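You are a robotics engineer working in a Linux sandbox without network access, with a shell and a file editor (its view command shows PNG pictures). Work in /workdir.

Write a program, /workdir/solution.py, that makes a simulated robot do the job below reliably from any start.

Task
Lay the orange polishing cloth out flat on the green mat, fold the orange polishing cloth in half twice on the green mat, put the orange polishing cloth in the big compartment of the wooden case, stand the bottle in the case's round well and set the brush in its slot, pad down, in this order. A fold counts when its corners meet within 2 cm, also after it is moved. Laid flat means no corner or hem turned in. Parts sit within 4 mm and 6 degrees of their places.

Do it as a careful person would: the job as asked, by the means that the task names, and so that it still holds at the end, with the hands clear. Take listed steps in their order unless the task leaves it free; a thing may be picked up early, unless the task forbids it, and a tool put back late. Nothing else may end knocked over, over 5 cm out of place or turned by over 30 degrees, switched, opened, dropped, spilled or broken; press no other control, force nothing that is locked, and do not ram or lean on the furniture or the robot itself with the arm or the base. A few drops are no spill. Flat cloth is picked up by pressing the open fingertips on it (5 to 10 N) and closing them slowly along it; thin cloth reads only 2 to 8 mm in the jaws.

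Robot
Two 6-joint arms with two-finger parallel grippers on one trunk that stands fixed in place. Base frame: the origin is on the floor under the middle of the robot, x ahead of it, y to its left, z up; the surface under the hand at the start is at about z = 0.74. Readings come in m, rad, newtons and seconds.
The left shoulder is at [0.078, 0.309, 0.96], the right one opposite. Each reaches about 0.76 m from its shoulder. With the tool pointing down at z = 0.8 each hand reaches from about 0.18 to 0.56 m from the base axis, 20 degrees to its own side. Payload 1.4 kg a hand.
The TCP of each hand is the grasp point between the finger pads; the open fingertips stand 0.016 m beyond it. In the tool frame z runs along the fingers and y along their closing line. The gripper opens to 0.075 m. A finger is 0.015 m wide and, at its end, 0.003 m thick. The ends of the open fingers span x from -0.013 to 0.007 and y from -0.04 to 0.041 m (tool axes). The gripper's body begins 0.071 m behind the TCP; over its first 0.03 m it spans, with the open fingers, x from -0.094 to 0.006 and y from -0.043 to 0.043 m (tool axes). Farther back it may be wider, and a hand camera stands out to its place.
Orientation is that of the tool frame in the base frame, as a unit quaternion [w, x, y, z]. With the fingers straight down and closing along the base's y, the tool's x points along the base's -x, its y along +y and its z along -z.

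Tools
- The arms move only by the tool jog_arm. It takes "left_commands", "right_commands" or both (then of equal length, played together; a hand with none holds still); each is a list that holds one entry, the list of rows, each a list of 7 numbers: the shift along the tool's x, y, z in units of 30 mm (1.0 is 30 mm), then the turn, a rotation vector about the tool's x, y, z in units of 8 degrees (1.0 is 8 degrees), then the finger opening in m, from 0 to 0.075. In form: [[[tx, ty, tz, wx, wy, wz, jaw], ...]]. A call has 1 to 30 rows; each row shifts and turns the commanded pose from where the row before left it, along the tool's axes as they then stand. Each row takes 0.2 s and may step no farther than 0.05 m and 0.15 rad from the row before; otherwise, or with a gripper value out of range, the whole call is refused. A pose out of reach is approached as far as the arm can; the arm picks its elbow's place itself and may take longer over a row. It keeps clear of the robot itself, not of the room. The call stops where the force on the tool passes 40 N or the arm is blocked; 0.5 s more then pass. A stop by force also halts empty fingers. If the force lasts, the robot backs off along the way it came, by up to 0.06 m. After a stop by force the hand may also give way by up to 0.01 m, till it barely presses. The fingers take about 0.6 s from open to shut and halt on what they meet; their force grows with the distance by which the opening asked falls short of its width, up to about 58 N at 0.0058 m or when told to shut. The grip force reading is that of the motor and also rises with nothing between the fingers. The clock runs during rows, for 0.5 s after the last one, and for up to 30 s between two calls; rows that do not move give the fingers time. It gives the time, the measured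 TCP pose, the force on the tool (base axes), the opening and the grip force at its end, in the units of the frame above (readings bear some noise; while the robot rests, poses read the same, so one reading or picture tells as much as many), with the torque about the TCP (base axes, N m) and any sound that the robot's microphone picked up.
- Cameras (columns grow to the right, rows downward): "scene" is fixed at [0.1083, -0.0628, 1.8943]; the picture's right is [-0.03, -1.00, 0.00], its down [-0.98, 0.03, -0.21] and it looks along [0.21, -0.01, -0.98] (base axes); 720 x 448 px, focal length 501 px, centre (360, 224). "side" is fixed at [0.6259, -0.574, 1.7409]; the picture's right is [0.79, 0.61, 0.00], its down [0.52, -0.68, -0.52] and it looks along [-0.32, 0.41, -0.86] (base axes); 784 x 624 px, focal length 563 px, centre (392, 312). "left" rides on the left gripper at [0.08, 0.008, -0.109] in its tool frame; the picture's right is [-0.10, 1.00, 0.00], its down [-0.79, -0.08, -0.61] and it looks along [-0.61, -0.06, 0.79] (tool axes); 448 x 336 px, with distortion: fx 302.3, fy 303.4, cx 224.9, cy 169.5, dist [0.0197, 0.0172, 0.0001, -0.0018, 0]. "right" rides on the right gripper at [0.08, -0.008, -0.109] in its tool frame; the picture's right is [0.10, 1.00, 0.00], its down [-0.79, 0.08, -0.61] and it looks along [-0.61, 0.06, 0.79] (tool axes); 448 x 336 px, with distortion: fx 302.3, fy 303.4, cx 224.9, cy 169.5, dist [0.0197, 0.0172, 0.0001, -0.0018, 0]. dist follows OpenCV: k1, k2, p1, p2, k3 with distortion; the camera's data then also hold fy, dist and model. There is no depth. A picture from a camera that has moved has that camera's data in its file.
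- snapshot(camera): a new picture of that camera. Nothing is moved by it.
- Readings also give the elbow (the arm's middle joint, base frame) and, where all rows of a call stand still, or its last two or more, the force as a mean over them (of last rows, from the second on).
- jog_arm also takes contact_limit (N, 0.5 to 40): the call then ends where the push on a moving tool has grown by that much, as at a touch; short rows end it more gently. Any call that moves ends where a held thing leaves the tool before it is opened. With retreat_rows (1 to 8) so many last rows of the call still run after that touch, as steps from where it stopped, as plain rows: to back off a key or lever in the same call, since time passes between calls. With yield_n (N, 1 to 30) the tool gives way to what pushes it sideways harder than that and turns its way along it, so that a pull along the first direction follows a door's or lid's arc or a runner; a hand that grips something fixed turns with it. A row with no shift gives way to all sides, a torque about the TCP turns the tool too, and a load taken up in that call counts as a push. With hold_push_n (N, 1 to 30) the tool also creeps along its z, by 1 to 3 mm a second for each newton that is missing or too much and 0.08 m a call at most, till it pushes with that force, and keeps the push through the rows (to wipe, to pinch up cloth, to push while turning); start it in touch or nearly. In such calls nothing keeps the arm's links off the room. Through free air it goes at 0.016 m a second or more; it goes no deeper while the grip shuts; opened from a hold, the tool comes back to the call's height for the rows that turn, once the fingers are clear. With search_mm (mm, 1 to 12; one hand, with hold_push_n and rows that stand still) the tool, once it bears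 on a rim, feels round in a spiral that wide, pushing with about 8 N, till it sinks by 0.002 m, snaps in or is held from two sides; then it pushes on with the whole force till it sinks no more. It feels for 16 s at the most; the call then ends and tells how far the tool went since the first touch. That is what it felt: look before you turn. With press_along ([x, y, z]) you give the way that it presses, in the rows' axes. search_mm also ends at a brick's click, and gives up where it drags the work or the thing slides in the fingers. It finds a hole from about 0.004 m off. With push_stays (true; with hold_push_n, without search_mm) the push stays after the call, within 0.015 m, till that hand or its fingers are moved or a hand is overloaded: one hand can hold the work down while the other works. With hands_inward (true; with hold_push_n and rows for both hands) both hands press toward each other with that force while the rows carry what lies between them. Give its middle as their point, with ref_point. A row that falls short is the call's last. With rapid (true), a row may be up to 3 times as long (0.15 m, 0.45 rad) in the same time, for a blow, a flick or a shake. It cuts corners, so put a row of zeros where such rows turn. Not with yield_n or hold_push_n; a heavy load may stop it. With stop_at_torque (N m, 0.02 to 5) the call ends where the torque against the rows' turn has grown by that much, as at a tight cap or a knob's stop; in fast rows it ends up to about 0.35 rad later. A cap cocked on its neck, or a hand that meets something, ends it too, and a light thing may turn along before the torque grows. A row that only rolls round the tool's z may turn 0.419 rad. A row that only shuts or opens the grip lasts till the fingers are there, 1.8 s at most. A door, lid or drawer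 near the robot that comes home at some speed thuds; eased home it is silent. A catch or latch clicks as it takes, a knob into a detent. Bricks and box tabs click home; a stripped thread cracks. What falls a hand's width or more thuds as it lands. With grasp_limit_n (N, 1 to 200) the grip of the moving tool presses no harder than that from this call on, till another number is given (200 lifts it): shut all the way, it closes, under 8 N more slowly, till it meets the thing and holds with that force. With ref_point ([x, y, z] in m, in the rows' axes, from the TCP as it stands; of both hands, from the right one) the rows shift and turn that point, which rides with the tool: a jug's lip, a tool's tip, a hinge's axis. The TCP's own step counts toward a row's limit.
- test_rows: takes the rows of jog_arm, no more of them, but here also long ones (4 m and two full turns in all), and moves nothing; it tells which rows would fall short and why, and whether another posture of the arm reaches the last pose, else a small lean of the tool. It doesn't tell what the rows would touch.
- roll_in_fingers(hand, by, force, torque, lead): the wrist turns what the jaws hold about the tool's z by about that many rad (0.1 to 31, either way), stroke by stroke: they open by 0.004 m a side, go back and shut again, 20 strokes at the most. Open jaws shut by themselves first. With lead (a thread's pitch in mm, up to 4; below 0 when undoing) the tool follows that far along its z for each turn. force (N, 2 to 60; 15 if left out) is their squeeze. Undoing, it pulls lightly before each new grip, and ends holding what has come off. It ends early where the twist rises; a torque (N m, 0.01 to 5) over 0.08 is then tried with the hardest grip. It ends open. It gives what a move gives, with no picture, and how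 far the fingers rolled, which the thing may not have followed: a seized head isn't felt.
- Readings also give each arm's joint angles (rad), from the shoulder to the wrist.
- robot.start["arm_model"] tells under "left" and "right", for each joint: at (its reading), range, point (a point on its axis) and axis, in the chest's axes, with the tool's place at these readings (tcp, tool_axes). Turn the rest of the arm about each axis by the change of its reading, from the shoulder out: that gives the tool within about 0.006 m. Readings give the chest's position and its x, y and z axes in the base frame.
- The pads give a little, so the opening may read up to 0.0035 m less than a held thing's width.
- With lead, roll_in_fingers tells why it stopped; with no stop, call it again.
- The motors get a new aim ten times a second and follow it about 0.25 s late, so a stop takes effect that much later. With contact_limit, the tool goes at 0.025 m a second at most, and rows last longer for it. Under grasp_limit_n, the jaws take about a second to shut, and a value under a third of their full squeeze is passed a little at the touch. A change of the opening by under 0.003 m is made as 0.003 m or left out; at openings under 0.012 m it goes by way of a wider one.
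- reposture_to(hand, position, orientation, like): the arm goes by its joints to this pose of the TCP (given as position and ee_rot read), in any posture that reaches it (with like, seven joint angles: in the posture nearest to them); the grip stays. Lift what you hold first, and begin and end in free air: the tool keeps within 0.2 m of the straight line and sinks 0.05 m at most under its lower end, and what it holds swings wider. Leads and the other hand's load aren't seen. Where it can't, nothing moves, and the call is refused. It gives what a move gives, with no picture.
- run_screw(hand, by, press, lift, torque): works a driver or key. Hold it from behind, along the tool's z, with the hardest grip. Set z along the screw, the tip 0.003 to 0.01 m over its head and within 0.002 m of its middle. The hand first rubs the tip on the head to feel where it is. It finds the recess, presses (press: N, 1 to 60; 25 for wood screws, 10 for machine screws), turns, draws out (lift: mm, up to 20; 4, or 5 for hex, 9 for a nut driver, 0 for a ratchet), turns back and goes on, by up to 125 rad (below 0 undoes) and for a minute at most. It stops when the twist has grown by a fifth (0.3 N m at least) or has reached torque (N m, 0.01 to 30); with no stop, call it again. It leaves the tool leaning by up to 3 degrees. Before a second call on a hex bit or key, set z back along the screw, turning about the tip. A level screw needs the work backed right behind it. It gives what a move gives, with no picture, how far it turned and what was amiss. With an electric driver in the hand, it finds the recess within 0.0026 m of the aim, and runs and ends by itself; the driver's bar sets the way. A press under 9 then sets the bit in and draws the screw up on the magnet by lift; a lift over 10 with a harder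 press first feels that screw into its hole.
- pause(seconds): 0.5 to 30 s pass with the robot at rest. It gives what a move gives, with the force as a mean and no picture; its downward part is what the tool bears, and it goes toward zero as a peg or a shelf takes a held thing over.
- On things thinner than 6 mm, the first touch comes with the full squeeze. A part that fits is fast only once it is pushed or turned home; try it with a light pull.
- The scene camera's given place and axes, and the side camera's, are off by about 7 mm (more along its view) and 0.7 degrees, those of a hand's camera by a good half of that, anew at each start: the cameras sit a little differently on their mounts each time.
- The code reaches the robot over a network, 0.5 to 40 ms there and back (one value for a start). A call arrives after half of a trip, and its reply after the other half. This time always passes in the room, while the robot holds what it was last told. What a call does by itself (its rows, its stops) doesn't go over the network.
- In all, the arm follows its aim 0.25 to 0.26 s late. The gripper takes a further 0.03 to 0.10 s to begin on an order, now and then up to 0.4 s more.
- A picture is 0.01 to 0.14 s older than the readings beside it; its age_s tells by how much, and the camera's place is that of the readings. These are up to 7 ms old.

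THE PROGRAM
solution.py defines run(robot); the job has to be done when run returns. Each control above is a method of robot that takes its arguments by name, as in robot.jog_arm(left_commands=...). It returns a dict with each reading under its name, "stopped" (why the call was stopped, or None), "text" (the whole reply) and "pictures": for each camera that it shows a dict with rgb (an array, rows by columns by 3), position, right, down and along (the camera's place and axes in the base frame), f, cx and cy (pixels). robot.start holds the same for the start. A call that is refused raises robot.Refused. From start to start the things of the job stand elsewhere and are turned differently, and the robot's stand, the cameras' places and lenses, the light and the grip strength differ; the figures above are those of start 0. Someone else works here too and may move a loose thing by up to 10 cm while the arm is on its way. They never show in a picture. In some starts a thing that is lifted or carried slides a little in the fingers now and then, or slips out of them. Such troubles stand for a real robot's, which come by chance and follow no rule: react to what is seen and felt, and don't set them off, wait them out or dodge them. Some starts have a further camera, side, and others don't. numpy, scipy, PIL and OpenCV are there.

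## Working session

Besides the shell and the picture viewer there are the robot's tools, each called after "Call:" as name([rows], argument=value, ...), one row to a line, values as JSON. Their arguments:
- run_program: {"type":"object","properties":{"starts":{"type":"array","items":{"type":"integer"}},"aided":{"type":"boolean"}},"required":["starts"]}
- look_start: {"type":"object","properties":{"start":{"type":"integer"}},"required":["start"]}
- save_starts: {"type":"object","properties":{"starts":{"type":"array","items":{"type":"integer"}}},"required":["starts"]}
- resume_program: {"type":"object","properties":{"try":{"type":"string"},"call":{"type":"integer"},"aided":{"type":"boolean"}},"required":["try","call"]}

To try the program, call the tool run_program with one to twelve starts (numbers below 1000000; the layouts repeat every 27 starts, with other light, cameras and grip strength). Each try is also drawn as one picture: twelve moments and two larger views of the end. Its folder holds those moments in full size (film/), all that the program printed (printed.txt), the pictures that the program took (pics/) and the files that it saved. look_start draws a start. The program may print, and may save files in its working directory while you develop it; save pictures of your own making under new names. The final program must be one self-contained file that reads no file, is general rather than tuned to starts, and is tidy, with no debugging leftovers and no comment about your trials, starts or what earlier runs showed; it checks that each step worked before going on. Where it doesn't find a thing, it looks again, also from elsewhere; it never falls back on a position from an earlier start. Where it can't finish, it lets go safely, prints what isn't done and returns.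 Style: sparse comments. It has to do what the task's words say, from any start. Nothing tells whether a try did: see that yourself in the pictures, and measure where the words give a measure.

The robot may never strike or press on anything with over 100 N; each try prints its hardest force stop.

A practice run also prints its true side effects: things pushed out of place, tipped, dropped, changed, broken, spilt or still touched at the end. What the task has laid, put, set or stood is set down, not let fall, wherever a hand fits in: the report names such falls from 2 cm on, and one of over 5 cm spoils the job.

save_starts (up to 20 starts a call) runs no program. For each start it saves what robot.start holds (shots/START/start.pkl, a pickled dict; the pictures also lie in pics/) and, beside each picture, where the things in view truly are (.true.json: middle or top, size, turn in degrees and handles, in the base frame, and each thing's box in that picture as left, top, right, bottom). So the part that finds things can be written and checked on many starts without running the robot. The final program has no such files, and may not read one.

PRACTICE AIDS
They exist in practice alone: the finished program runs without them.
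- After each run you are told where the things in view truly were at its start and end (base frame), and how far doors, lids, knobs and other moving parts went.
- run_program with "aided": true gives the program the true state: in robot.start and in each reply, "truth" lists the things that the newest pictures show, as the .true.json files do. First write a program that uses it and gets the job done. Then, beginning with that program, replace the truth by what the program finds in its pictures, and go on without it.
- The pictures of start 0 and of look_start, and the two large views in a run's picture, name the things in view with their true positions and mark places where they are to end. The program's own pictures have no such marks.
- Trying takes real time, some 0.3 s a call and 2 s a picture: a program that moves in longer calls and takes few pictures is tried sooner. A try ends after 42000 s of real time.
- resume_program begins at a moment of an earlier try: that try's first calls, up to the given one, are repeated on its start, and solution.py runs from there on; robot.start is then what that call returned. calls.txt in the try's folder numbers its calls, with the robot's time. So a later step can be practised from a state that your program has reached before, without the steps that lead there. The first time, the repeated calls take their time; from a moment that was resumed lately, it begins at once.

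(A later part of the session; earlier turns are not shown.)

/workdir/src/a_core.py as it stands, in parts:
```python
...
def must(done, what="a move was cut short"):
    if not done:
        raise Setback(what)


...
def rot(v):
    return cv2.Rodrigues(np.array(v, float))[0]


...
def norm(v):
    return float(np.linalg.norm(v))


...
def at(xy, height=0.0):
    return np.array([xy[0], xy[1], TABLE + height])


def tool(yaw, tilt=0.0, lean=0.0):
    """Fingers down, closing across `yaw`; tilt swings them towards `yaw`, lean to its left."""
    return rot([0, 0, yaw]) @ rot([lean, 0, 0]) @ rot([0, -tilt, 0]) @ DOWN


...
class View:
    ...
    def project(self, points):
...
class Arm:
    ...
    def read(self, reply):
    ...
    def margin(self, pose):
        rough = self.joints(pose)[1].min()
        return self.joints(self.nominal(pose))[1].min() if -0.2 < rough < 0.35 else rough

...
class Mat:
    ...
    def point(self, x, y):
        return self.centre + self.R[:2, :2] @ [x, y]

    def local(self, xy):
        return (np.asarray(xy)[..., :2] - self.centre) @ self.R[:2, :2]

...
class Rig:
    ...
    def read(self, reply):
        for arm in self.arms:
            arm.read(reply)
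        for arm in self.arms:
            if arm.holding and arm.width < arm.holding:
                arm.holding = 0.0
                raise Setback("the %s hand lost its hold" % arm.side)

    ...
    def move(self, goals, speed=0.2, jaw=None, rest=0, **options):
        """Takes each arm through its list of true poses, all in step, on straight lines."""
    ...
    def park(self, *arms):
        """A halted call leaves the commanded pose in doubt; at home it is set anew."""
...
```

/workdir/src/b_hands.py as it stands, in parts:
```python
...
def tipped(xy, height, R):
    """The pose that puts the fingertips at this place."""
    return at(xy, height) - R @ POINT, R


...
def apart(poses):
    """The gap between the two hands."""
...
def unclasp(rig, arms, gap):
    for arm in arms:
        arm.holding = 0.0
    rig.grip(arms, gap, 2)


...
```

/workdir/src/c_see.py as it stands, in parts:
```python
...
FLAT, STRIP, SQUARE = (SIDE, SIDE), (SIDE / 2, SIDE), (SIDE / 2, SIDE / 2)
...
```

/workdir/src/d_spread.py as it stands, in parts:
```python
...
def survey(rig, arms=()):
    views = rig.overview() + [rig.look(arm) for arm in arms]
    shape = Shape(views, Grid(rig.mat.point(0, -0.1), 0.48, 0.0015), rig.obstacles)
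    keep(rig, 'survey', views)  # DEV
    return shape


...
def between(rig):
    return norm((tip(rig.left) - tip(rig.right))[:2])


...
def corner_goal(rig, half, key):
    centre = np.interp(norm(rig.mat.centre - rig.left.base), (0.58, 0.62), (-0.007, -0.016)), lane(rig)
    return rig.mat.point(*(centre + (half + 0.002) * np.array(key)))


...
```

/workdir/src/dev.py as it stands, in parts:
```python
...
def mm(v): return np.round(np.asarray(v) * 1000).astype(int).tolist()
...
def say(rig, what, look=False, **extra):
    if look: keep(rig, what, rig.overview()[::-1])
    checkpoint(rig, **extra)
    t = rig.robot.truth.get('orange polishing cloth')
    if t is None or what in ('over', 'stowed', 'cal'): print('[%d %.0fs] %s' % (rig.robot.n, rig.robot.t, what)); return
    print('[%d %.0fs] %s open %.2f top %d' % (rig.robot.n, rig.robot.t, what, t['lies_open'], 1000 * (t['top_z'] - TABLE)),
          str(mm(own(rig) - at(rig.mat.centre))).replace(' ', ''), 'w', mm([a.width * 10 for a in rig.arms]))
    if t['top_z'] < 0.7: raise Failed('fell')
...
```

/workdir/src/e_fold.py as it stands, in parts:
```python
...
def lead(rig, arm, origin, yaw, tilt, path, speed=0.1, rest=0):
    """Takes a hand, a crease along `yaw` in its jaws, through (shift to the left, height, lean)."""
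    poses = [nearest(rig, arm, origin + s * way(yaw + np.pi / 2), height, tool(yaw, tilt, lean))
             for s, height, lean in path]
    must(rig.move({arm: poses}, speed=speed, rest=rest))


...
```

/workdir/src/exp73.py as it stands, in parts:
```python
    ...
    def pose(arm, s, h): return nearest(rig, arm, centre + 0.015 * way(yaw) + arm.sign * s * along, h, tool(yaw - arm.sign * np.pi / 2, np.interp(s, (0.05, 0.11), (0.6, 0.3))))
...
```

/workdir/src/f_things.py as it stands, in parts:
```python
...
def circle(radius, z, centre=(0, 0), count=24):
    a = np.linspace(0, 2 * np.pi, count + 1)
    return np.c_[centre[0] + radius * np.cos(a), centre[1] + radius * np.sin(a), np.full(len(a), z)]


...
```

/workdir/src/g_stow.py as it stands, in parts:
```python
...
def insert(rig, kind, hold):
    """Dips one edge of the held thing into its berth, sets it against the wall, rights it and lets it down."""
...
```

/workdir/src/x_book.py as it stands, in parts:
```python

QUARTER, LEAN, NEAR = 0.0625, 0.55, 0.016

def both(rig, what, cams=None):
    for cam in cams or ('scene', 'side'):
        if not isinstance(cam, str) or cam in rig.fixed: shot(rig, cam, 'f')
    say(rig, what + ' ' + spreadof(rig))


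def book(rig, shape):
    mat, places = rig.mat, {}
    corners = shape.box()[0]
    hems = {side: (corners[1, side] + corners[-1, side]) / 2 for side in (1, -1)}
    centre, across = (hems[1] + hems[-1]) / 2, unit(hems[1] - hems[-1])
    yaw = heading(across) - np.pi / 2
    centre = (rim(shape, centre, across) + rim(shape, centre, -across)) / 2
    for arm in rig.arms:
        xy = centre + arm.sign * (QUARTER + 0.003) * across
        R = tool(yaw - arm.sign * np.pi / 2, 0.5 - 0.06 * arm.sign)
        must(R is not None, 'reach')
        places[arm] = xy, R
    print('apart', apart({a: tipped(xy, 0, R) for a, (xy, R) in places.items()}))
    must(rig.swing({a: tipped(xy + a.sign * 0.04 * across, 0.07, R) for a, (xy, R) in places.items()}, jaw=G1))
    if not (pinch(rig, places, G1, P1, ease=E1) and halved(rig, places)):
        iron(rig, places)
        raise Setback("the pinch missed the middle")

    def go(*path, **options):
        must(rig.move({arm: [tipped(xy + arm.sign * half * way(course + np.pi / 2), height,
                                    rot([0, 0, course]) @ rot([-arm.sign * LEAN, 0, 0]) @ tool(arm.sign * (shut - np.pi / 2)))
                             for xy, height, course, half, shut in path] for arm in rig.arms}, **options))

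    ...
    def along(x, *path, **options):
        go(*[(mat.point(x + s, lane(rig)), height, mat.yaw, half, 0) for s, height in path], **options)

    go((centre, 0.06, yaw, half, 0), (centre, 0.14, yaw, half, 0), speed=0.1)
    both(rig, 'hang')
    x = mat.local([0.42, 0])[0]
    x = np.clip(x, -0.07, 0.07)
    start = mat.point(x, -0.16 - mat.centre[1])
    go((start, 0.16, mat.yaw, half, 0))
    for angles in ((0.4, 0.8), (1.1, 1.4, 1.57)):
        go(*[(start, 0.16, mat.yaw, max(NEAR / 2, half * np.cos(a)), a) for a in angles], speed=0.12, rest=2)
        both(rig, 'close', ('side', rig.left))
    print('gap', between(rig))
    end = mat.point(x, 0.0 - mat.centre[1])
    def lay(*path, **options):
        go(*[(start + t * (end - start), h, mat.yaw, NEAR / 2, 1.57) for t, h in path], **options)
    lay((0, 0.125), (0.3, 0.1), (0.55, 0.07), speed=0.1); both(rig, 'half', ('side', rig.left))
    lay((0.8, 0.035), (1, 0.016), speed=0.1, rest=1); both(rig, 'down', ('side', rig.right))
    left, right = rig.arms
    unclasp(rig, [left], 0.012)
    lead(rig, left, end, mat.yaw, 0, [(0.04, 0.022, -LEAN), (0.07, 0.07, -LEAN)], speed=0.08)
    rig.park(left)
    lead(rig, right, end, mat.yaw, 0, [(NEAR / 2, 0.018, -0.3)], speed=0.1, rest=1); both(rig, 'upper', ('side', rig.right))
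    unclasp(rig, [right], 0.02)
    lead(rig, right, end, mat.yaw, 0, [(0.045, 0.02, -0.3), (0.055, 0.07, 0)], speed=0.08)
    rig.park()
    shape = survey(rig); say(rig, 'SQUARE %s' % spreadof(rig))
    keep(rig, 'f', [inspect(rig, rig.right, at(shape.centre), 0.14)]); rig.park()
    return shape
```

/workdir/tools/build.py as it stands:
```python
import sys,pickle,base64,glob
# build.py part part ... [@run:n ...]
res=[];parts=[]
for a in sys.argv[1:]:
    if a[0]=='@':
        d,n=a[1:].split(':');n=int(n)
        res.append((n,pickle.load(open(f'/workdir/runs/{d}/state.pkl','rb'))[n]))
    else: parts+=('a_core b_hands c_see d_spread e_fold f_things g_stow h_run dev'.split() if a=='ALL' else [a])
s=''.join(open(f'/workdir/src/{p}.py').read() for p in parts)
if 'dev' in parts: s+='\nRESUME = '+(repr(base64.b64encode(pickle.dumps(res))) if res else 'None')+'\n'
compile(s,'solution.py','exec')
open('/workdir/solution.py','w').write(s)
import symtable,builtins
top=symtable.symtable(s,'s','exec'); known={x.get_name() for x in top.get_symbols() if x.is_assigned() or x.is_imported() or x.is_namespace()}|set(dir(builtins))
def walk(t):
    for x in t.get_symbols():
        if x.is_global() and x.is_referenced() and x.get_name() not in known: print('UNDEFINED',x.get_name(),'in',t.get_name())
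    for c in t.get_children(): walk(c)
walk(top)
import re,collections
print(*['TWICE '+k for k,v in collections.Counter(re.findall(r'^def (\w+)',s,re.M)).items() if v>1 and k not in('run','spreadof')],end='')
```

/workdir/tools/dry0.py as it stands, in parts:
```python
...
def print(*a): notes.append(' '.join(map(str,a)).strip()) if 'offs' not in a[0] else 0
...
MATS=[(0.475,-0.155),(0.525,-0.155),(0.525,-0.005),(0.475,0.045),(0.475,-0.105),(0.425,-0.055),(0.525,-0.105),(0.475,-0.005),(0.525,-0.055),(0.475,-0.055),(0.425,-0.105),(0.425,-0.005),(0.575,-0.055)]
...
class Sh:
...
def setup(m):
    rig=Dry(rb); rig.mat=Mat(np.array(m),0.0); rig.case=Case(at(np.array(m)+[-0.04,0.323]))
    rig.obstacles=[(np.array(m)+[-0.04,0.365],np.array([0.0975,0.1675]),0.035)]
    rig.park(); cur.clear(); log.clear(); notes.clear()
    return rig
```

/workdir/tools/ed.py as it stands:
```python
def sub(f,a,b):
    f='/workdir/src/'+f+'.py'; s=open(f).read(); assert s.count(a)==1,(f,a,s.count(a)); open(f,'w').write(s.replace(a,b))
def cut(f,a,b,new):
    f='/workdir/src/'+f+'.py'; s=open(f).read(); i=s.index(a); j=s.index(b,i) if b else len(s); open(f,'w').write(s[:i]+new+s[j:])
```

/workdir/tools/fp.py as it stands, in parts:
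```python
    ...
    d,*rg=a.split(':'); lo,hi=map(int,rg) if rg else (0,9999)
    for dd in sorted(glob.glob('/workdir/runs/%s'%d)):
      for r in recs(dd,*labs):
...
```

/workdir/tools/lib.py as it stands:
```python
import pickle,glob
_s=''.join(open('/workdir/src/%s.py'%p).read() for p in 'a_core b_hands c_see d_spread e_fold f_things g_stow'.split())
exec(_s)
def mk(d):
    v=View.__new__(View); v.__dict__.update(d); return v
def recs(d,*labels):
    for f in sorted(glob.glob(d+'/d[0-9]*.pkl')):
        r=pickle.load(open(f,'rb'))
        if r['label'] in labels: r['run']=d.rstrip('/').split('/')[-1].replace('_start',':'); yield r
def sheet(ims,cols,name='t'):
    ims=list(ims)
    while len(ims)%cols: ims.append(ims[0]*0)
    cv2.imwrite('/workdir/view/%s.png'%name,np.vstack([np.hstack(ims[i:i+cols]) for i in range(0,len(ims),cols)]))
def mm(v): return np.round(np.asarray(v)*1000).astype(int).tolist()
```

```bash
cd /workdir; cut -c1-200 runs/170*/log.txt; G=1 S=0.4 python3 tools/fp.py f,survey 5 360 '170*:123:999'
```

```text
[122 177s] flat open 1.00 top 9 [[-127,168,1],[-136,-84,7],[118,-93,1],[123,159,2]] w [0, 0]
apart 0.04443265015258956
  [130] tent l [106, 108] true [105, -105] [-55, -59] w 19
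  [131] tent r [105, 108] true [103, -106] [-60, -61] w 19
[134 194s] hang 243/243 open 0.11 top 154 [[2,160,26],[-21,-82,25],[-10,-81,21],[10,146,21]] w [19, 19]
   ! 136 left hand out of reach, approached as far as the arm can: row 3 (row 3: the arm can't take that pose from this posture; short by 0.004 m and 0.087 rad)
   ! 137 left hand out of reach, approached as far as the arm can: row 1 (row 1: the arm can't take that pose from this posture; short by 0.004 m and 0.07 rad)
   ! 138 left hand out of reach, approached as far as the arm can: row 1 (row 1: the arm can't take that pose from this posture; short by 0.004 m and 0.052 rad)
   ! 139 left hand out of reach, approached as far as the arm can: row 1 (row 1: the arm can't take that pose from this posture; short by 0.004 m and 0.035 rad)
   ! 140 left hand out of reach, approached as far as the arm can: row 1 (row 1: the arm can't take that pose from this posture; short by 0.012 m and 0.105 rad)
   ! 141 left hand out of reach, approached as far as the arm can: row 1 (row 1: the arm can't take that pose from this posture; short by 0.004 m and 0.07 rad)
   ! 142 left hand out of reach, approached as far as the arm can: row 1 (row 1: the arm can't take that pose from this posture; short by 0.005 m and 0.07 rad)
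EXC <run_path>.Setback: a move was cut short [('main', 2222), ('book', 2198)]
```

View /workdir/view/t.png

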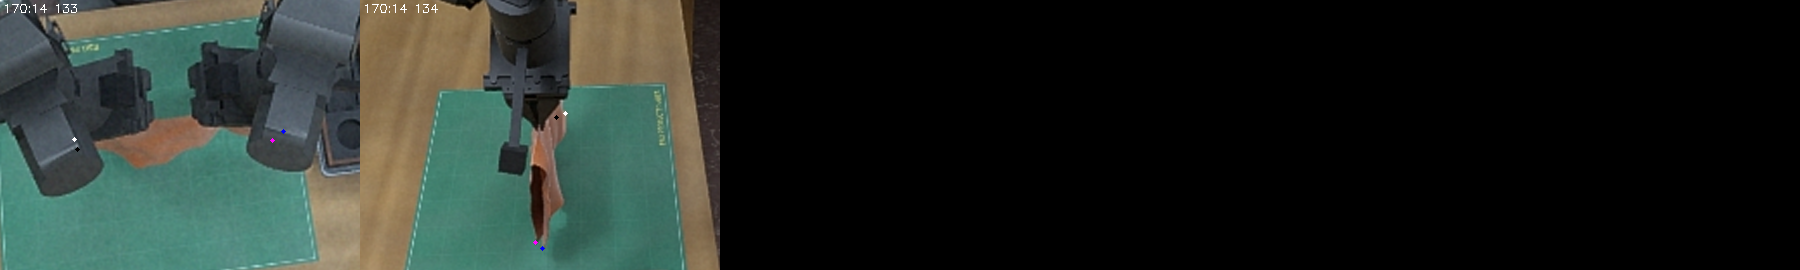

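```bash
cd /workdir && cat > tools/k1.py <<'E'
exec(open('/workdir/tools/dry0.py').read())
P=builtins.print
rig=setup(MATS[8]); rig.obstacles=[]
for lean in (0.55,0.8):
  for shut in (1.57,):
    for h in (0.14,0.07,0.016):
      row=[]
      for x in (0.36,0.42,0.5):
        out=[]
        for y in (-0.2,-0.15,-0.1,-0.05,0):
          poses={a:tipped([x,y+a.sign*max(0.008,0.065*np.cos(shut))],h,rot([-a.sign*lean,0,0])@tool(a.sign*(shut-np.pi/2))) for a in rig.arms}
          out.append('%5.2f'%min(a.margin(p) for a,p in poses.items()))
        row.append(' '.join(out))
      P(lean,shut,h,' | '.join(row),int(1000*apart(poses)))
E
python3 tools/k1.py
```

```text
0.55 1.57 0.14  0.11  0.37  0.58  0.76  0.85 | -0.24  0.01  0.23  0.41  0.55 | -0.79 -0.54 -0.32 -0.14 -0.01 13
0.55 1.57 0.07  0.23  0.49  0.70  0.88  1.02 | -0.12  0.14  0.36  0.54  0.67 | -0.67 -0.41 -0.19 -0.02  0.12 13
0.55 1.57 0.016  0.27  0.53  0.75  0.92  1.06 | -0.08  0.18  0.40  0.58  0.72 | -0.63 -0.37 -0.15  0.02  0.16 13
0.8 1.57 0.14  0.47  0.69  0.75  0.78  0.83 |  0.12  0.34  0.52  0.66  0.75 | -0.42 -0.20 -0.03  0.11  0.20 33
0.8 1.57 0.07  0.55  0.74  0.75  0.78  0.83 |  0.21  0.43  0.61  0.75  0.81 | -0.33 -0.11  0.06  0.20  0.29 33
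0.8 1.57 0.016  0.56  0.74  0.75  0.78  0.83 |  0.22  0.44  0.62  0.76  0.81 | -0.32 -0.10  0.08  0.21  0.31 33
```

```bash
cd /workdir && python3 - <<'E'
exec(open('tools/ed.py').read())
sub('x_book', "0.0625, 0.55, 0.016", "0.0625, 0.75, 0.016")
sub('x_book', "rot([-arm.sign * LEAN, 0, 0])", "rot([-arm.sign * np.interp(shut, (0, 1.57), (0.5 - 0.06 * arm.sign, LEAN)), 0, 0])")
sub('x_book', "    go((start, 0.16, mat.yaw, half, 0))\n", "    spot = mat.point(x, -0.02 - mat.centre[1])\n    go((spot, 0.14, mat.yaw, half, 0))\n")
sub('x_book', "go(*[(start, 0.16, mat.yaw, max", "go(*[(spot, 0.15, mat.yaw, max")
sub('x_book', "lay((0, 0.125), (0.3", "lay((0, 0.15), (0, 0.125), (0.3")
E
python3 tools/build.py ALL x_book exp75 @166_start14:117
```

```text
(no output)
```

Call:
resume_program(try="166_start14", call=117, aided=true)

```text
start 14: the program ran to its end; ended at 229 s after 44 calls; force stops 0; side effects: none; picture: runs/171_start14/film.png
truly, at the start (base frame, m): orange polishing cloth middle [0.465, -0.309, 0.757], its own corners [[0.476, -0.193, 0.741], [0.47, -0.289, 0.741], [0.515, -0.383, 0.744], [0.474, -0.254, 0.773]], 24% lying open; green mat top [0.525, -0.055, 0.74], turned -90.0 degrees; big compartment of the wooden case top [0.485, 0.298, 0.75], turned -90.0 degrees; cleaner bottle middle [0.523, 0.543, 0.789], turned -73.0 degrees; record brush middle [0.449, 0.432, 0.76], turned -81.0 degrees; cleaning job tray middle [0.485, 0.31, 0.747], turned -90.0 degrees; wooden case middle [0.485, 0.268, 0.758], turned -90.0 degrees
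truly, at the end (base frame, m): orange polishing cloth middle [0.441, -0.03, 0.75], its own corners [[0.379, -0.072, 0.741], [0.372, -0.063, 0.741], [0.367, -0.069, 0.741], [0.388, -0.076, 0.741]], 24% lying open; green mat top [0.525, -0.055, 0.74], turned -90.0 degrees; big compartment of the wooden case top [0.485, 0.298, 0.75], turned -90.0 degrees; cleaner bottle middle [0.523, 0.543, 0.789], turned -73.0 degrees; record brush middle [0.449, 0.432, 0.76], turned -81.0 degrees; cleaning job tray middle [0.485, 0.31, 0.747], turned -90.0 degrees; wooden case middle [0.485, 0.268, 0.758], turned -90.0 degrees; channel one fader middle [0.484, -0.698, 0.789], slid to 0.0 (shut 0.0, open 0.07); channel two fader middle [0.481, -0.728, 0.789], slid to 0.008 (shut 0.0, open 0.07); channel three fader middle [0.466, -0.755, 0.789], slid to 0.004 (shut 0.0, open 0.07); channel four fader middle [0.451, -0.781, 0.789], slid to 0.0 (shut 0.0, open 0.07)
truly, parts that move: channel one fader slides from 0 (shut) to 70 (open) mm: 0 at the start, 0 to 0 on the way, 0 at the end; channel two fader slides from 0 (shut) to 70 (open) mm: 8 at the start, 8 to 8 on the way, 8 at the end; channel three fader slides from 0 (shut) to 70 (open) mm: 4 at the start, 4 to 4 on the way, 4 at the end; channel four fader slides from 0 (shut) to 70 (open) mm: 0 at the start, 0 to 0 on the way, 0 at the end
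```

```bash
cd /workdir; cut -c1-200 runs/171*/log.txt; G=1 S=0.4 python3 tools/fp.py f,survey 5 360 '171*:135:999'
```

```text
[122 177s] flat open 1.00 top 9 [[-127,168,1],[-136,-84,7],[118,-93,1],[123,159,2]] w [0, 0]
apart 0.04443265015258956
  [130] tent l [106, 108] true [104, -104] [-54, -59] w 19
  [131] tent r [105, 108] true [103, -105] [-59, -62] w 19
[134 194s] hang 253/253 open 0.10 top 158 [[-2,168,36],[-14,-82,26],[7,-85,28],[10,158,31]] w [19, 19]
[138 198s] close 193/194 open 0.16 top 169 [[-94,123,39],[-117,-47,46],[-108,-70,47],[-86,116,34]] w [19, 19]
[141 200s] close 113/116 open 0.13 top 170 [[-88,74,44],[-160,31,72],[-163,-10,72],[-88,71,35]] w [19, 19]
gap 0.018453868757403583
[144 204s] half 36/36 open 0.19 top 91 [[-135,-68,1],[-136,-61,1],[-136,-97,1],[-127,-70,0]] w [19, 19]
[147 206s] down 31/31 open 0.23 top 39 [[-145,-19,1],[-150,-15,1],[-143,-45,1],[-137,-22,1]] w [19, 19]
[153 215s] upper 20/20 open 0.24 top 56 [[-146,-16,1],[-152,-7,1],[-152,-27,1],[-137,-20,1]] w [126, 19]
[158 222s] SQUARE 22/22 open 0.24 top 30 [[-146,-16,1],[-153,-7,1],[-158,-13,1],[-137,-20,1]] w [126, 204]
```

View /workdir/view/t.png

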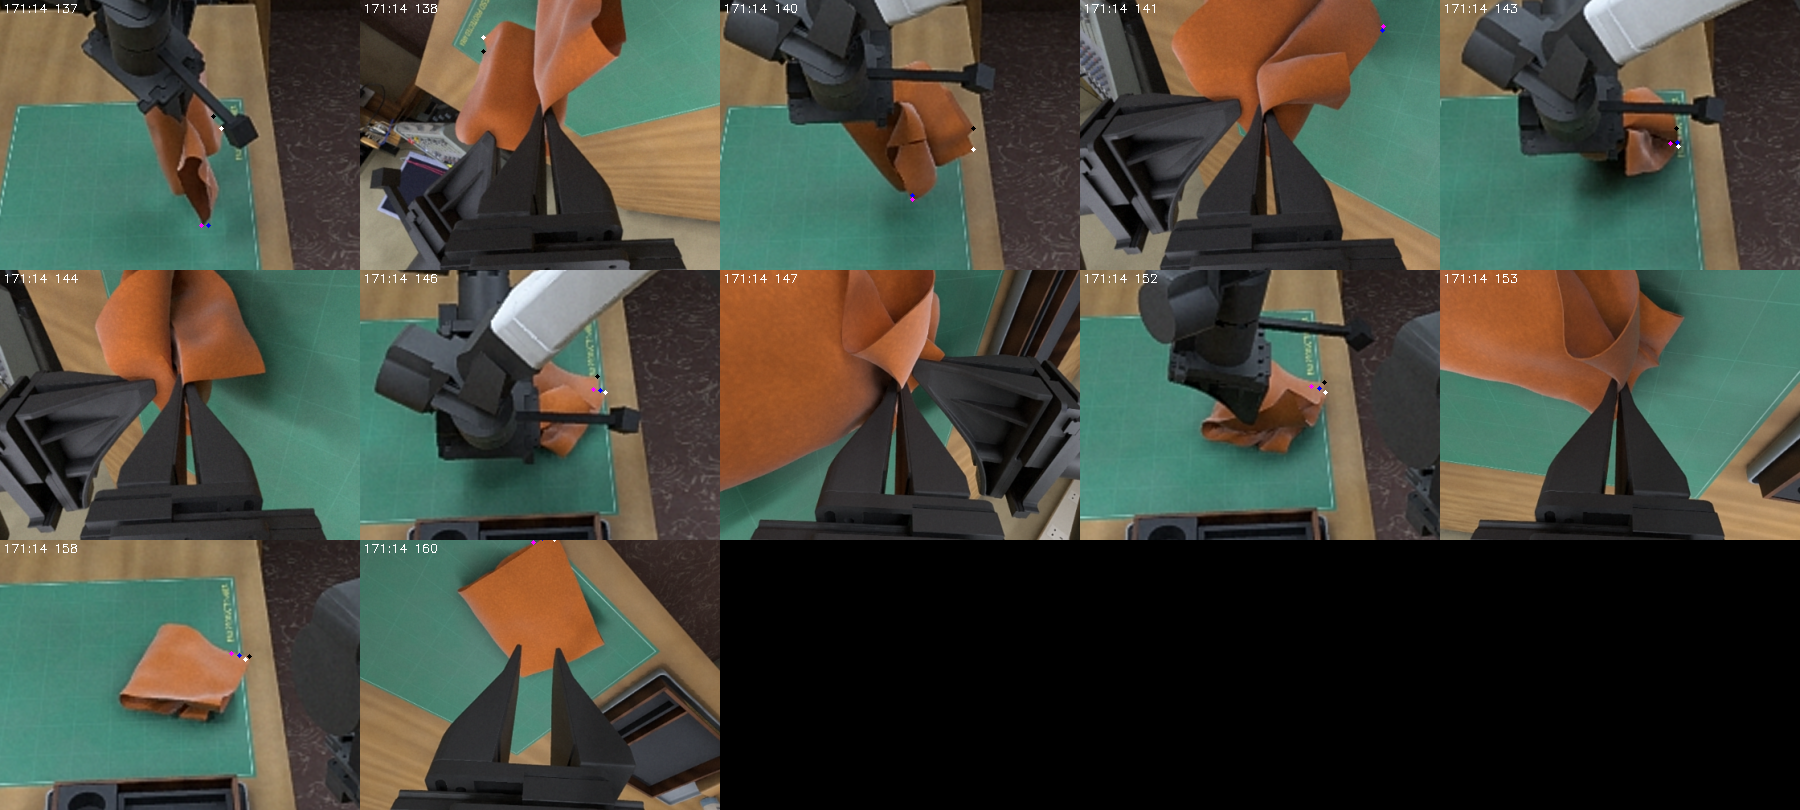

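```bash
cd /workdir && python3 - <<'E'
exec(open('tools/ed.py').read())
cut('x_book', "    def go(*path", "    shape = survey(rig); say(rig, 'SQUARE", '''    def pose(arm, xy, height, course, half, shut, lean, roll=0.0, tilt=0.0):
        Rc = rot([0, 0, course]) @ rot([-roll, 0, 0])
        p = at(xy, height) + Rc @ [0, arm.sign * half, 0] - at([0, 0])
        return tipped(p[:2], p[2], Rc @ rot([-arm.sign * lean, 0, 0]) @ tool(arm.sign * (shut - np.pi / 2), tilt))

    def go(*path, **options):
        must(rig.move({arm: [pose(arm, *w) for w in path] for arm in rig.arms}, **options))

    half = between(rig) / 2
    go((centre, 0.06, yaw, half, 0, 0.5), (centre, 0.14, yaw, half, 0, 0.5), speed=0.1)
    x = np.clip(mat.local([0.42, 0])[0], -0.1, 0.07)
    start, spot, end = (mat.point(x, y - mat.centre[1]) for y in (-0.12, -0.02, 0.06))
    for lean, near in TRY:
        go((spot, 0.14, mat.yaw, half, 0, 0.5), speed=0.12)
        go(*[(spot, 0.15, mat.yaw, np.hypot(near / 2 * np.sin(a), half * np.cos(a)), a, np.interp(a, (0, 0.6, 1.2, 1.57), (0.5, 0.55, 0.55, lean))) for a in (0.3, 0.6, 0.9, 1.2, 1.4, 1.57)], speed=0.12, rest=2)
        both(rig, 'close %s %d' % ((lean, near), mm(apart({a: a.pose for a in rig.arms}))), ('scene', 'side', rig.left))
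    def lay(*path, **options):
        go(*[(start + t * (end - start), h, mat.yaw, g / 2, 1.57, l, r) for t, h, g, l, r in path], **options)
    lay((0, 0.15, near, lean, 0), (0, 0.125, near, lean, 0), (0.3, 0.1, 0.025, 0.5, 0.2), (0.55, 0.07, 0.02, 0.55, 0.4), speed=0.1); both(rig, 'half', ('side', rig.right))
    lay((0.8, 0.035, 0.016, 0.55, 0.42), (1, 0.016, 0.016, 0.55, 0.42), speed=0.1, rest=1); both(rig, 'down', ('side', rig.right))
    left, right = rig.arms
    unclasp(rig, [left], 0.012)
    lead(rig, left, end, mat.yaw, 0, [(0.035, 0.025, -0.95), (0.06, 0.07, -0.7)], speed=0.08)
    rig.park(left)
    lead(rig, right, end, mat.yaw, 0, [(0.007, 0.016, -0.5)], speed=0.1, rest=1)
    unclasp(rig, [right], 0.02)
    lead(rig, right, end, mat.yaw, 0, [(0.045, 0.02, -0.4), (0.055, 0.07, 0)], speed=0.08)
    rig.park()
''')
sub('x_book', "QUARTER, LEAN", "TRY = (0.25, 0.07), (0.55, 0.02), (0.42, 0.04)\nQUARTER, LEAN")
sub('x_book', "for y in (-0.12, -0.02, 0.06))", "for y in (-0.12, -0.02, 0.02))")
E
python3 tools/build.py ALL x_book exp75 @166_start14:117
```

```text
(no output)
```

Call:
resume_program(try="166_start14", call=117, aided=true)

```text
start 14: the program ran to its end; ended at 250 s after 48 calls; force stops 0; side effects: none; picture: runs/172_start14/film.png
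truly, at the start (base frame, m): orange polishing cloth middle [0.465, -0.309, 0.757], its own corners [[0.476, -0.193, 0.741], [0.47, -0.289, 0.741], [0.515, -0.383, 0.744], [0.474, -0.254, 0.773]], 24% lying open; green mat top [0.525, -0.055, 0.74], turned -90.0 degrees; big compartment of the wooden case top [0.485, 0.298, 0.75], turned -90.0 degrees; cleaner bottle middle [0.523, 0.543, 0.789], turned -73.0 degrees; record brush middle [0.449, 0.432, 0.76], turned -81.0 degrees; cleaning job tray middle [0.485, 0.31, 0.747], turned -90.0 degrees; wooden case middle [0.485, 0.268, 0.758], turned -90.0 degrees
truly, at the end (base frame, m): orange polishing cloth middle [0.41, -0.012, 0.748], its own corners [[0.325, -0.026, 0.737], [0.329, -0.037, 0.738], [0.334, -0.052, 0.739], [0.397, -0.031, 0.74]], 26% lying open; green mat top [0.525, -0.055, 0.74], turned -90.0 degrees; big compartment of the wooden case top [0.485, 0.298, 0.75], turned -90.0 degrees; cleaner bottle middle [0.523, 0.543, 0.789], turned -73.0 degrees; record brush middle [0.449, 0.432, 0.76], turned -81.0 degrees; cleaning job tray middle [0.485, 0.31, 0.747], turned -90.0 degrees; wooden case middle [0.485, 0.268, 0.758], turned -90.0 degrees; channel one fader middle [0.484, -0.698, 0.789], slid to 0.0 (shut 0.0, open 0.07); channel two fader middle [0.481, -0.728, 0.789], slid to 0.008 (shut 0.0, open 0.07); channel three fader middle [0.466, -0.755, 0.789], slid to 0.004 (shut 0.0, open 0.07); channel four fader middle [0.451, -0.781, 0.789], slid to 0.0 (shut 0.0, open 0.07)
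truly, parts that move: channel one fader slides from 0 (shut) to 70 (open) mm: 0 at the start, 0 to 0 on the way, 0 at the end; channel two fader slides from 0 (shut) to 70 (open) mm: 8 at the start, 8 to 8 on the way, 8 at the end; channel three fader slides from 0 (shut) to 70 (open) mm: 4 at the start, 4 to 4 on the way, 4 at the end; channel four fader slides from 0 (shut) to 70 (open) mm: 0 at the start, 0 to 0 on the way, 0 at the end
```

```bash
cd /workdir; cut -c1-200 runs/172*/log.txt; G=1 S=0.4 python3 tools/fp.py f,survey 6 300 '172*:132:999'
```

```text
[122 177s] flat open 1.00 top 9 [[-127,168,1],[-136,-84,7],[118,-93,1],[123,159,2]] w [0, 0]
apart 0.04443265015258956
  [130] tent l [106, 108] true [105, -104] [-55, -60] w 19
  [131] tent r [105, 109] true [103, -104] [-59, -61] w 19
[137 209s] close (0.25, 0.07) 19 147/148 open 0.19 top 175 [[-141,97,44],[-172,-18,61],[-159,-42,56],[-133,103,40]] w [19, 19]
[142 216s] close (0.55, 0.02) 17 104/104 open 0.13 top 171 [[-112,78,48],[-184,12,65],[-180,-1,58],[-112,74,40]] w [19, 19]
[147 224s] close (0.42, 0.04) 29 116/118 open 0.16 top 174 [[-126,83,46],[-179,-2,64],[-174,-23,61],[-121,81,40]] w [19, 19]
[150 227s] half 61/61 open 0.21 top 102 [[-164,6,1],[-182,-14,1],[-182,-51,1],[-130,-19,2]] w [19, 19]
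[153 229s] down 71/71 open 0.25 top 52 [[-201,27,-3],[-197,16,-3],[-187,-13,0],[-130,20,1]] w [19, 19]
[162 244s] SQUARE 72/72 open 0.26 top 28 [[-200,30,-3],[-196,19,-2],[-191,4,-1],[-128,25,0]] w [126, 204]
```

View /workdir/view/t.png

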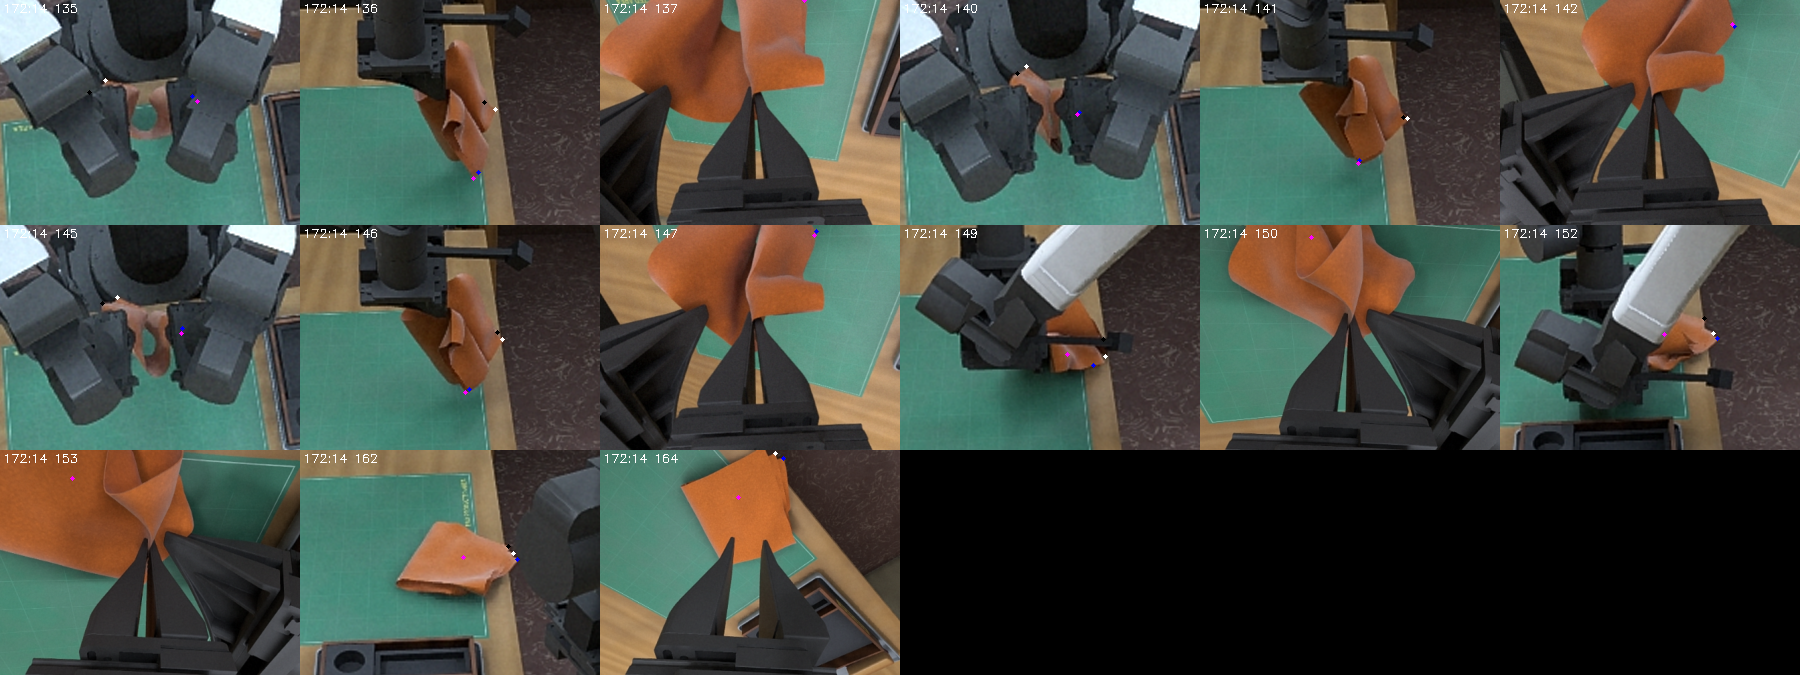

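```bash
cd /workdir && python3 - <<'E'
exec(open('tools/ed.py').read())
sub('x_book', "Rc @ rot([-arm.sign * lean, 0, 0]) @ tool(arm.sign * (shut - np.pi / 2), tilt))", "Rc @ tool(arm.sign * (shut - np.pi / 2), 0.47, -arm.sign * lean))")
sub('x_book', "0.5 - 0.06 * arm.sign)", "0.47)")
sub('x_book', "half, 0, 0.5), (centre, 0.14, yaw, half, 0, 0.5)", "half, 0, 0), (centre, 0.14, yaw, half, 0, 0)")
sub('x_book', "half, 0, 0.5), speed", "half, 0, 0), speed")
sub('x_book', "(0.5, 0.55, 0.55, lean)", "(0, 0.2, 0.42, lean)")
sub('x_book', "TRY = (0.25, 0.07), (0.55, 0.02), (0.42, 0.04)", "TRY = (0.55, 0.02), (0.42, 0.04)")
sub('x_book', "(0.8, 0.035, 0.016, 0.55, 0.42), (1, 0.016, 0.016, 0.55, 0.42)", "(0.8, 0.035, 0.016, 0.6, 0.3), (1, 0.018, 0.016, 0.6, 0.25)")
sub('x_book', "(0.55, 0.07, 0.02, 0.55, 0.4)", "(0.55, 0.07, 0.02, 0.58, 0.4)")
sub('x_book', "lead(rig, left, end, mat.yaw, 0, [(0.035, 0.025, -0.95), (0.06, 0.07, -0.7)]", "lead(rig, left, end, mat.yaw, 0.47, [(0.035, 0.03, -0.85), (0.06, 0.07, -0.7)]")
sub('x_book', "lead(rig, right, end, mat.yaw, 0, [(0.007", "lead(rig, right, end, mat.yaw, 0.47, [(0.007")
sub('x_book', "lead(rig, right, end, mat.yaw, 0, [(0.045", "lead(rig, right, end, mat.yaw, 0.47, [(0.045")
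sub('x_book', "for y in (-0.12, -0.02, 0.02))", "for y in (-0.18, -0.02, 0.0))")
E
cat > tools/k2.py <<'E'
exec(open('/workdir/tools/dry0.py').read())
exec(open('/workdir/src/x_book.py').read())
def halved(*a): return True
def spreadof(*a): return ''
def survey(*a): raise Failed
for m in MATS[8:9]:
    rig=setup(m); rig.edge=-0.185; rig.fixed={}
    c=corner_goal(rig,-0.002,(0,0))
    try: book(rig,Sh(c,0,FLAT))
    except Failed: say(rig,'end')
    builtins.print(m,' '.join('%s %.2f/%d%s'%(w.strip()[:5],min(a,b),1000*c,'' if d else '!') for w,a,b,c,d in log),notes)
E
python3 tools/k2.py; python3 tools/build.py ALL x_book exp75 @166_start14:117
```

```text
(0.525, -0.055) close 0.08/18 close 0.62/25 half 0.33/19 down 0.85/19 end 0.12/19 ['apart 0.03691278938788694']
```

Call:
resume_program(try="166_start14", call=117, aided=true)

```text
start 14: the program ran to its end; ended at 243 s after 43 calls; force stops 0; side effects: none; picture: runs/173_start14/film.png
truly, at the start (base frame, m): orange polishing cloth middle [0.465, -0.309, 0.757], its own corners [[0.476, -0.193, 0.741], [0.47, -0.289, 0.741], [0.515, -0.383, 0.744], [0.474, -0.254, 0.773]], 24% lying open; green mat top [0.525, -0.055, 0.74], turned -90.0 degrees; big compartment of the wooden case top [0.485, 0.298, 0.75], turned -90.0 degrees; cleaner bottle middle [0.523, 0.543, 0.789], turned -73.0 degrees; record brush middle [0.449, 0.432, 0.76], turned -81.0 degrees; cleaning job tray middle [0.485, 0.31, 0.747], turned -90.0 degrees; wooden case middle [0.485, 0.268, 0.758], turned -90.0 degrees
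truly, at the end (base frame, m): orange polishing cloth middle [0.427, -0.039, 0.744], its own corners [[0.365, -0.094, 0.741], [0.372, -0.097, 0.742], [0.379, -0.107, 0.743], [0.379, -0.082, 0.741]], 28% lying open; green mat top [0.525, -0.055, 0.74], turned -90.0 degrees; big compartment of the wooden case top [0.485, 0.298, 0.75], turned -90.0 degrees; cleaner bottle middle [0.523, 0.543, 0.789], turned -73.0 degrees; record brush middle [0.449, 0.432, 0.76], turned -81.0 degrees; cleaning job tray middle [0.485, 0.31, 0.747], turned -90.0 degrees; wooden case middle [0.485, 0.268, 0.758], turned -90.0 degrees; channel one fader middle [0.484, -0.698, 0.789], slid to 0.0 (shut 0.0, open 0.07); channel two fader middle [0.481, -0.728, 0.789], slid to 0.008 (shut 0.0, open 0.07); channel three fader middle [0.466, -0.755, 0.789], slid to 0.004 (shut 0.0, open 0.07); channel four fader middle [0.451, -0.781, 0.789], slid to 0.0 (shut 0.0, open 0.07)
truly, parts that move: channel one fader slides from 0 (shut) to 70 (open) mm: 0 at the start, 0 to 0 on the way, 0 at the end; channel two fader slides from 0 (shut) to 70 (open) mm: 8 at the start, 8 to 8 on the way, 8 at the end; channel three fader slides from 0 (shut) to 70 (open) mm: 4 at the start, 4 to 4 on the way, 4 at the end; channel four fader slides from 0 (shut) to 70 (open) mm: 0 at the start, 0 to 0 on the way, 0 at the end
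```

```bash
cd /workdir; cut -c1-200 runs/173*/log.txt; G=1 S=0.4 python3 tools/fp.py f,survey 6 300 '173*:132:999'
```

```text
[122 177s] flat open 1.00 top 9 [[-127,168,1],[-136,-84,7],[118,-93,1],[123,159,2]] w [0, 0]
apart 0.036912789387886134
  [130] tent l [107, 108] true [104, -104] [-56, -59] w 19
  [131] tent r [106, 108] true [104, -107] [-59, -60] w 19
[137 208s] close (0.55, 0.02) 21 34/34 open 0.11 top 160 [[-151,62,40],[-146,57,39],[-152,29,30],[-141,61,32]] w [19, 19]
[142 215s] close (0.42, 0.04) 28 55/55 open 0.12 top 161 [[-152,66,39],[-145,49,36],[-155,17,31],[-143,71,32]] w [19, 19]
[145 220s] half 44/44 open 0.22 top 88 [[-163,-89,8],[-158,-95,8],[-150,-112,3],[-143,-68,1]] w [19, 19]
[148 221s] down 31/31 open 0.26 top 37 [[-160,-38,1],[-154,-42,2],[-143,-57,1],[-146,-26,1]] w [19, 19]
[157 236s] SQUARE 25/25 open 0.28 top 23 [[-160,-38,1],[-153,-41,2],[-146,-51,3],[-146,-26,1]] w [118, 204]
```

View /workdir/view/t.png

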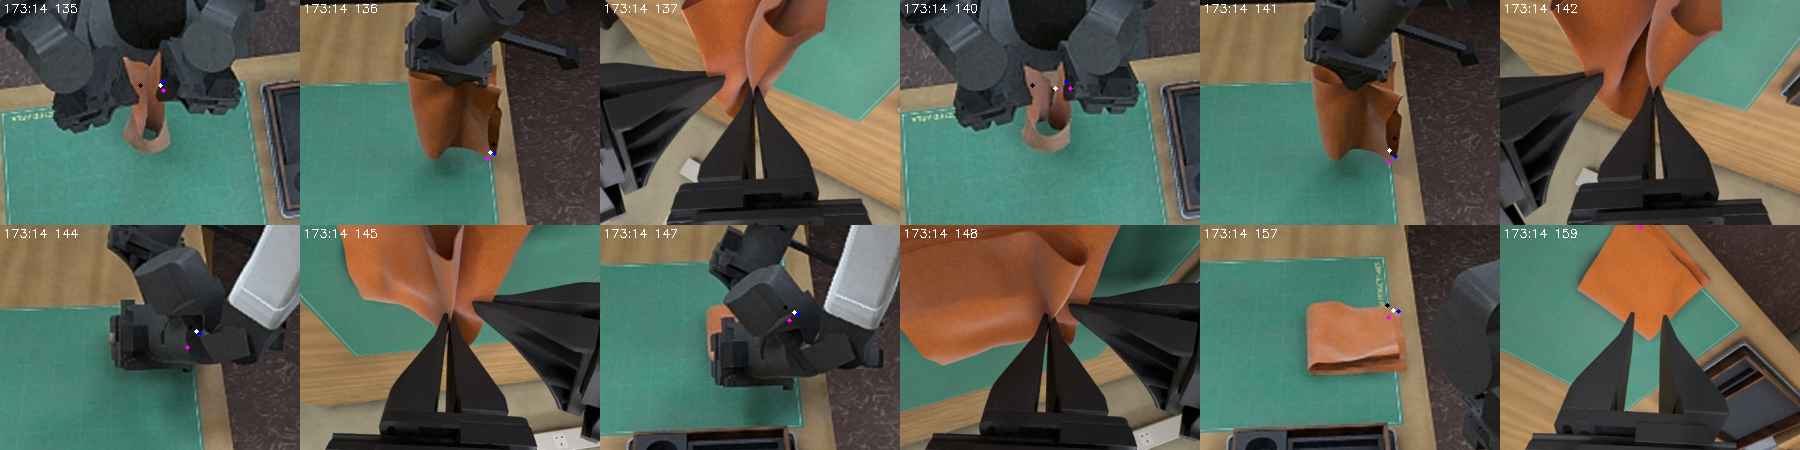

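```bash
cd /workdir && cat > tools/zz.py <<'E'
import sys; sys.path.insert(0,'/workdir/tools')
from lib import *
import os
# zz.py labels cols W run:lo:hi : every view of the records, cropped round the cloth
labs,cols,W=sys.argv[1].split(','),int(sys.argv[2]),int(sys.argv[3]); ims=[]
C=[(255,0,0),(255,255,255),(0,0,0),(255,0,255)]
for a in sys.argv[4:]:
    d,*rg=a.split(':'); lo,hi=map(int,rg) if rg else (0,9999)
    for dd in sorted(glob.glob('/workdir/runs/%s'%d)):
      for r in recs(dd,*labs):
        if not lo<=r['n']<=hi: continue
        for v in [mk(v) for v in r['views']]:
            c=np.array(r['truth']['orange polishing cloth']['centre'])
            k=W/(float(os.environ.get('S',0.2))*v.K[0,0]/norm(c-v.pos)); u=v.project(c[None])[0]
            M=np.array([[k,0,W/2-k*u[0]],[0,k,W/2-k*u[1]]]); im=cv2.warpAffine(v.rgb,M,(W,W),flags=cv2.INTER_CUBIC); P=v.project(r['own'])@M[:,:2].T+M[:,2]
            im=im[...,::-1].copy()
            for p,c in zip(P,C): cv2.circle(im,tuple(int(x) for x in np.clip(p,-999,999)),2,c,-1)
            cv2.putText(im,'%s %d'%(r['run'],r['n']),(3,12),0,0.4,(255,255,255),1); ims.append(im)
sheet(ims,cols)
E
python3 tools/zz.py survey,f 3 400 '173*:150:999'; sed -n '/^def inspect/,/^def /p' src/*_*.py | head -24
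```

```text
def inspect(rig, arm, point, height=0.15):
    """A picture from the hand, taken as steeply over the point as the arm can."""
    for tilt in np.arange(-0.1, 1.0, 0.05):
        R = tool(arm.bearing(point), tilt)
        sight, p = R @ unit([-0.42, 0, 1]), point - R @ arm.lens
        pose = p + sight * (TABLE + height - (p + R @ POINT)[2]) / sight[2], R
        if arm.margin(pose) > 0.1 and clear(rig, pose):
            break
    rig.swing({arm: pose})
    return rig.look(arm)


def vantages(rig):
```

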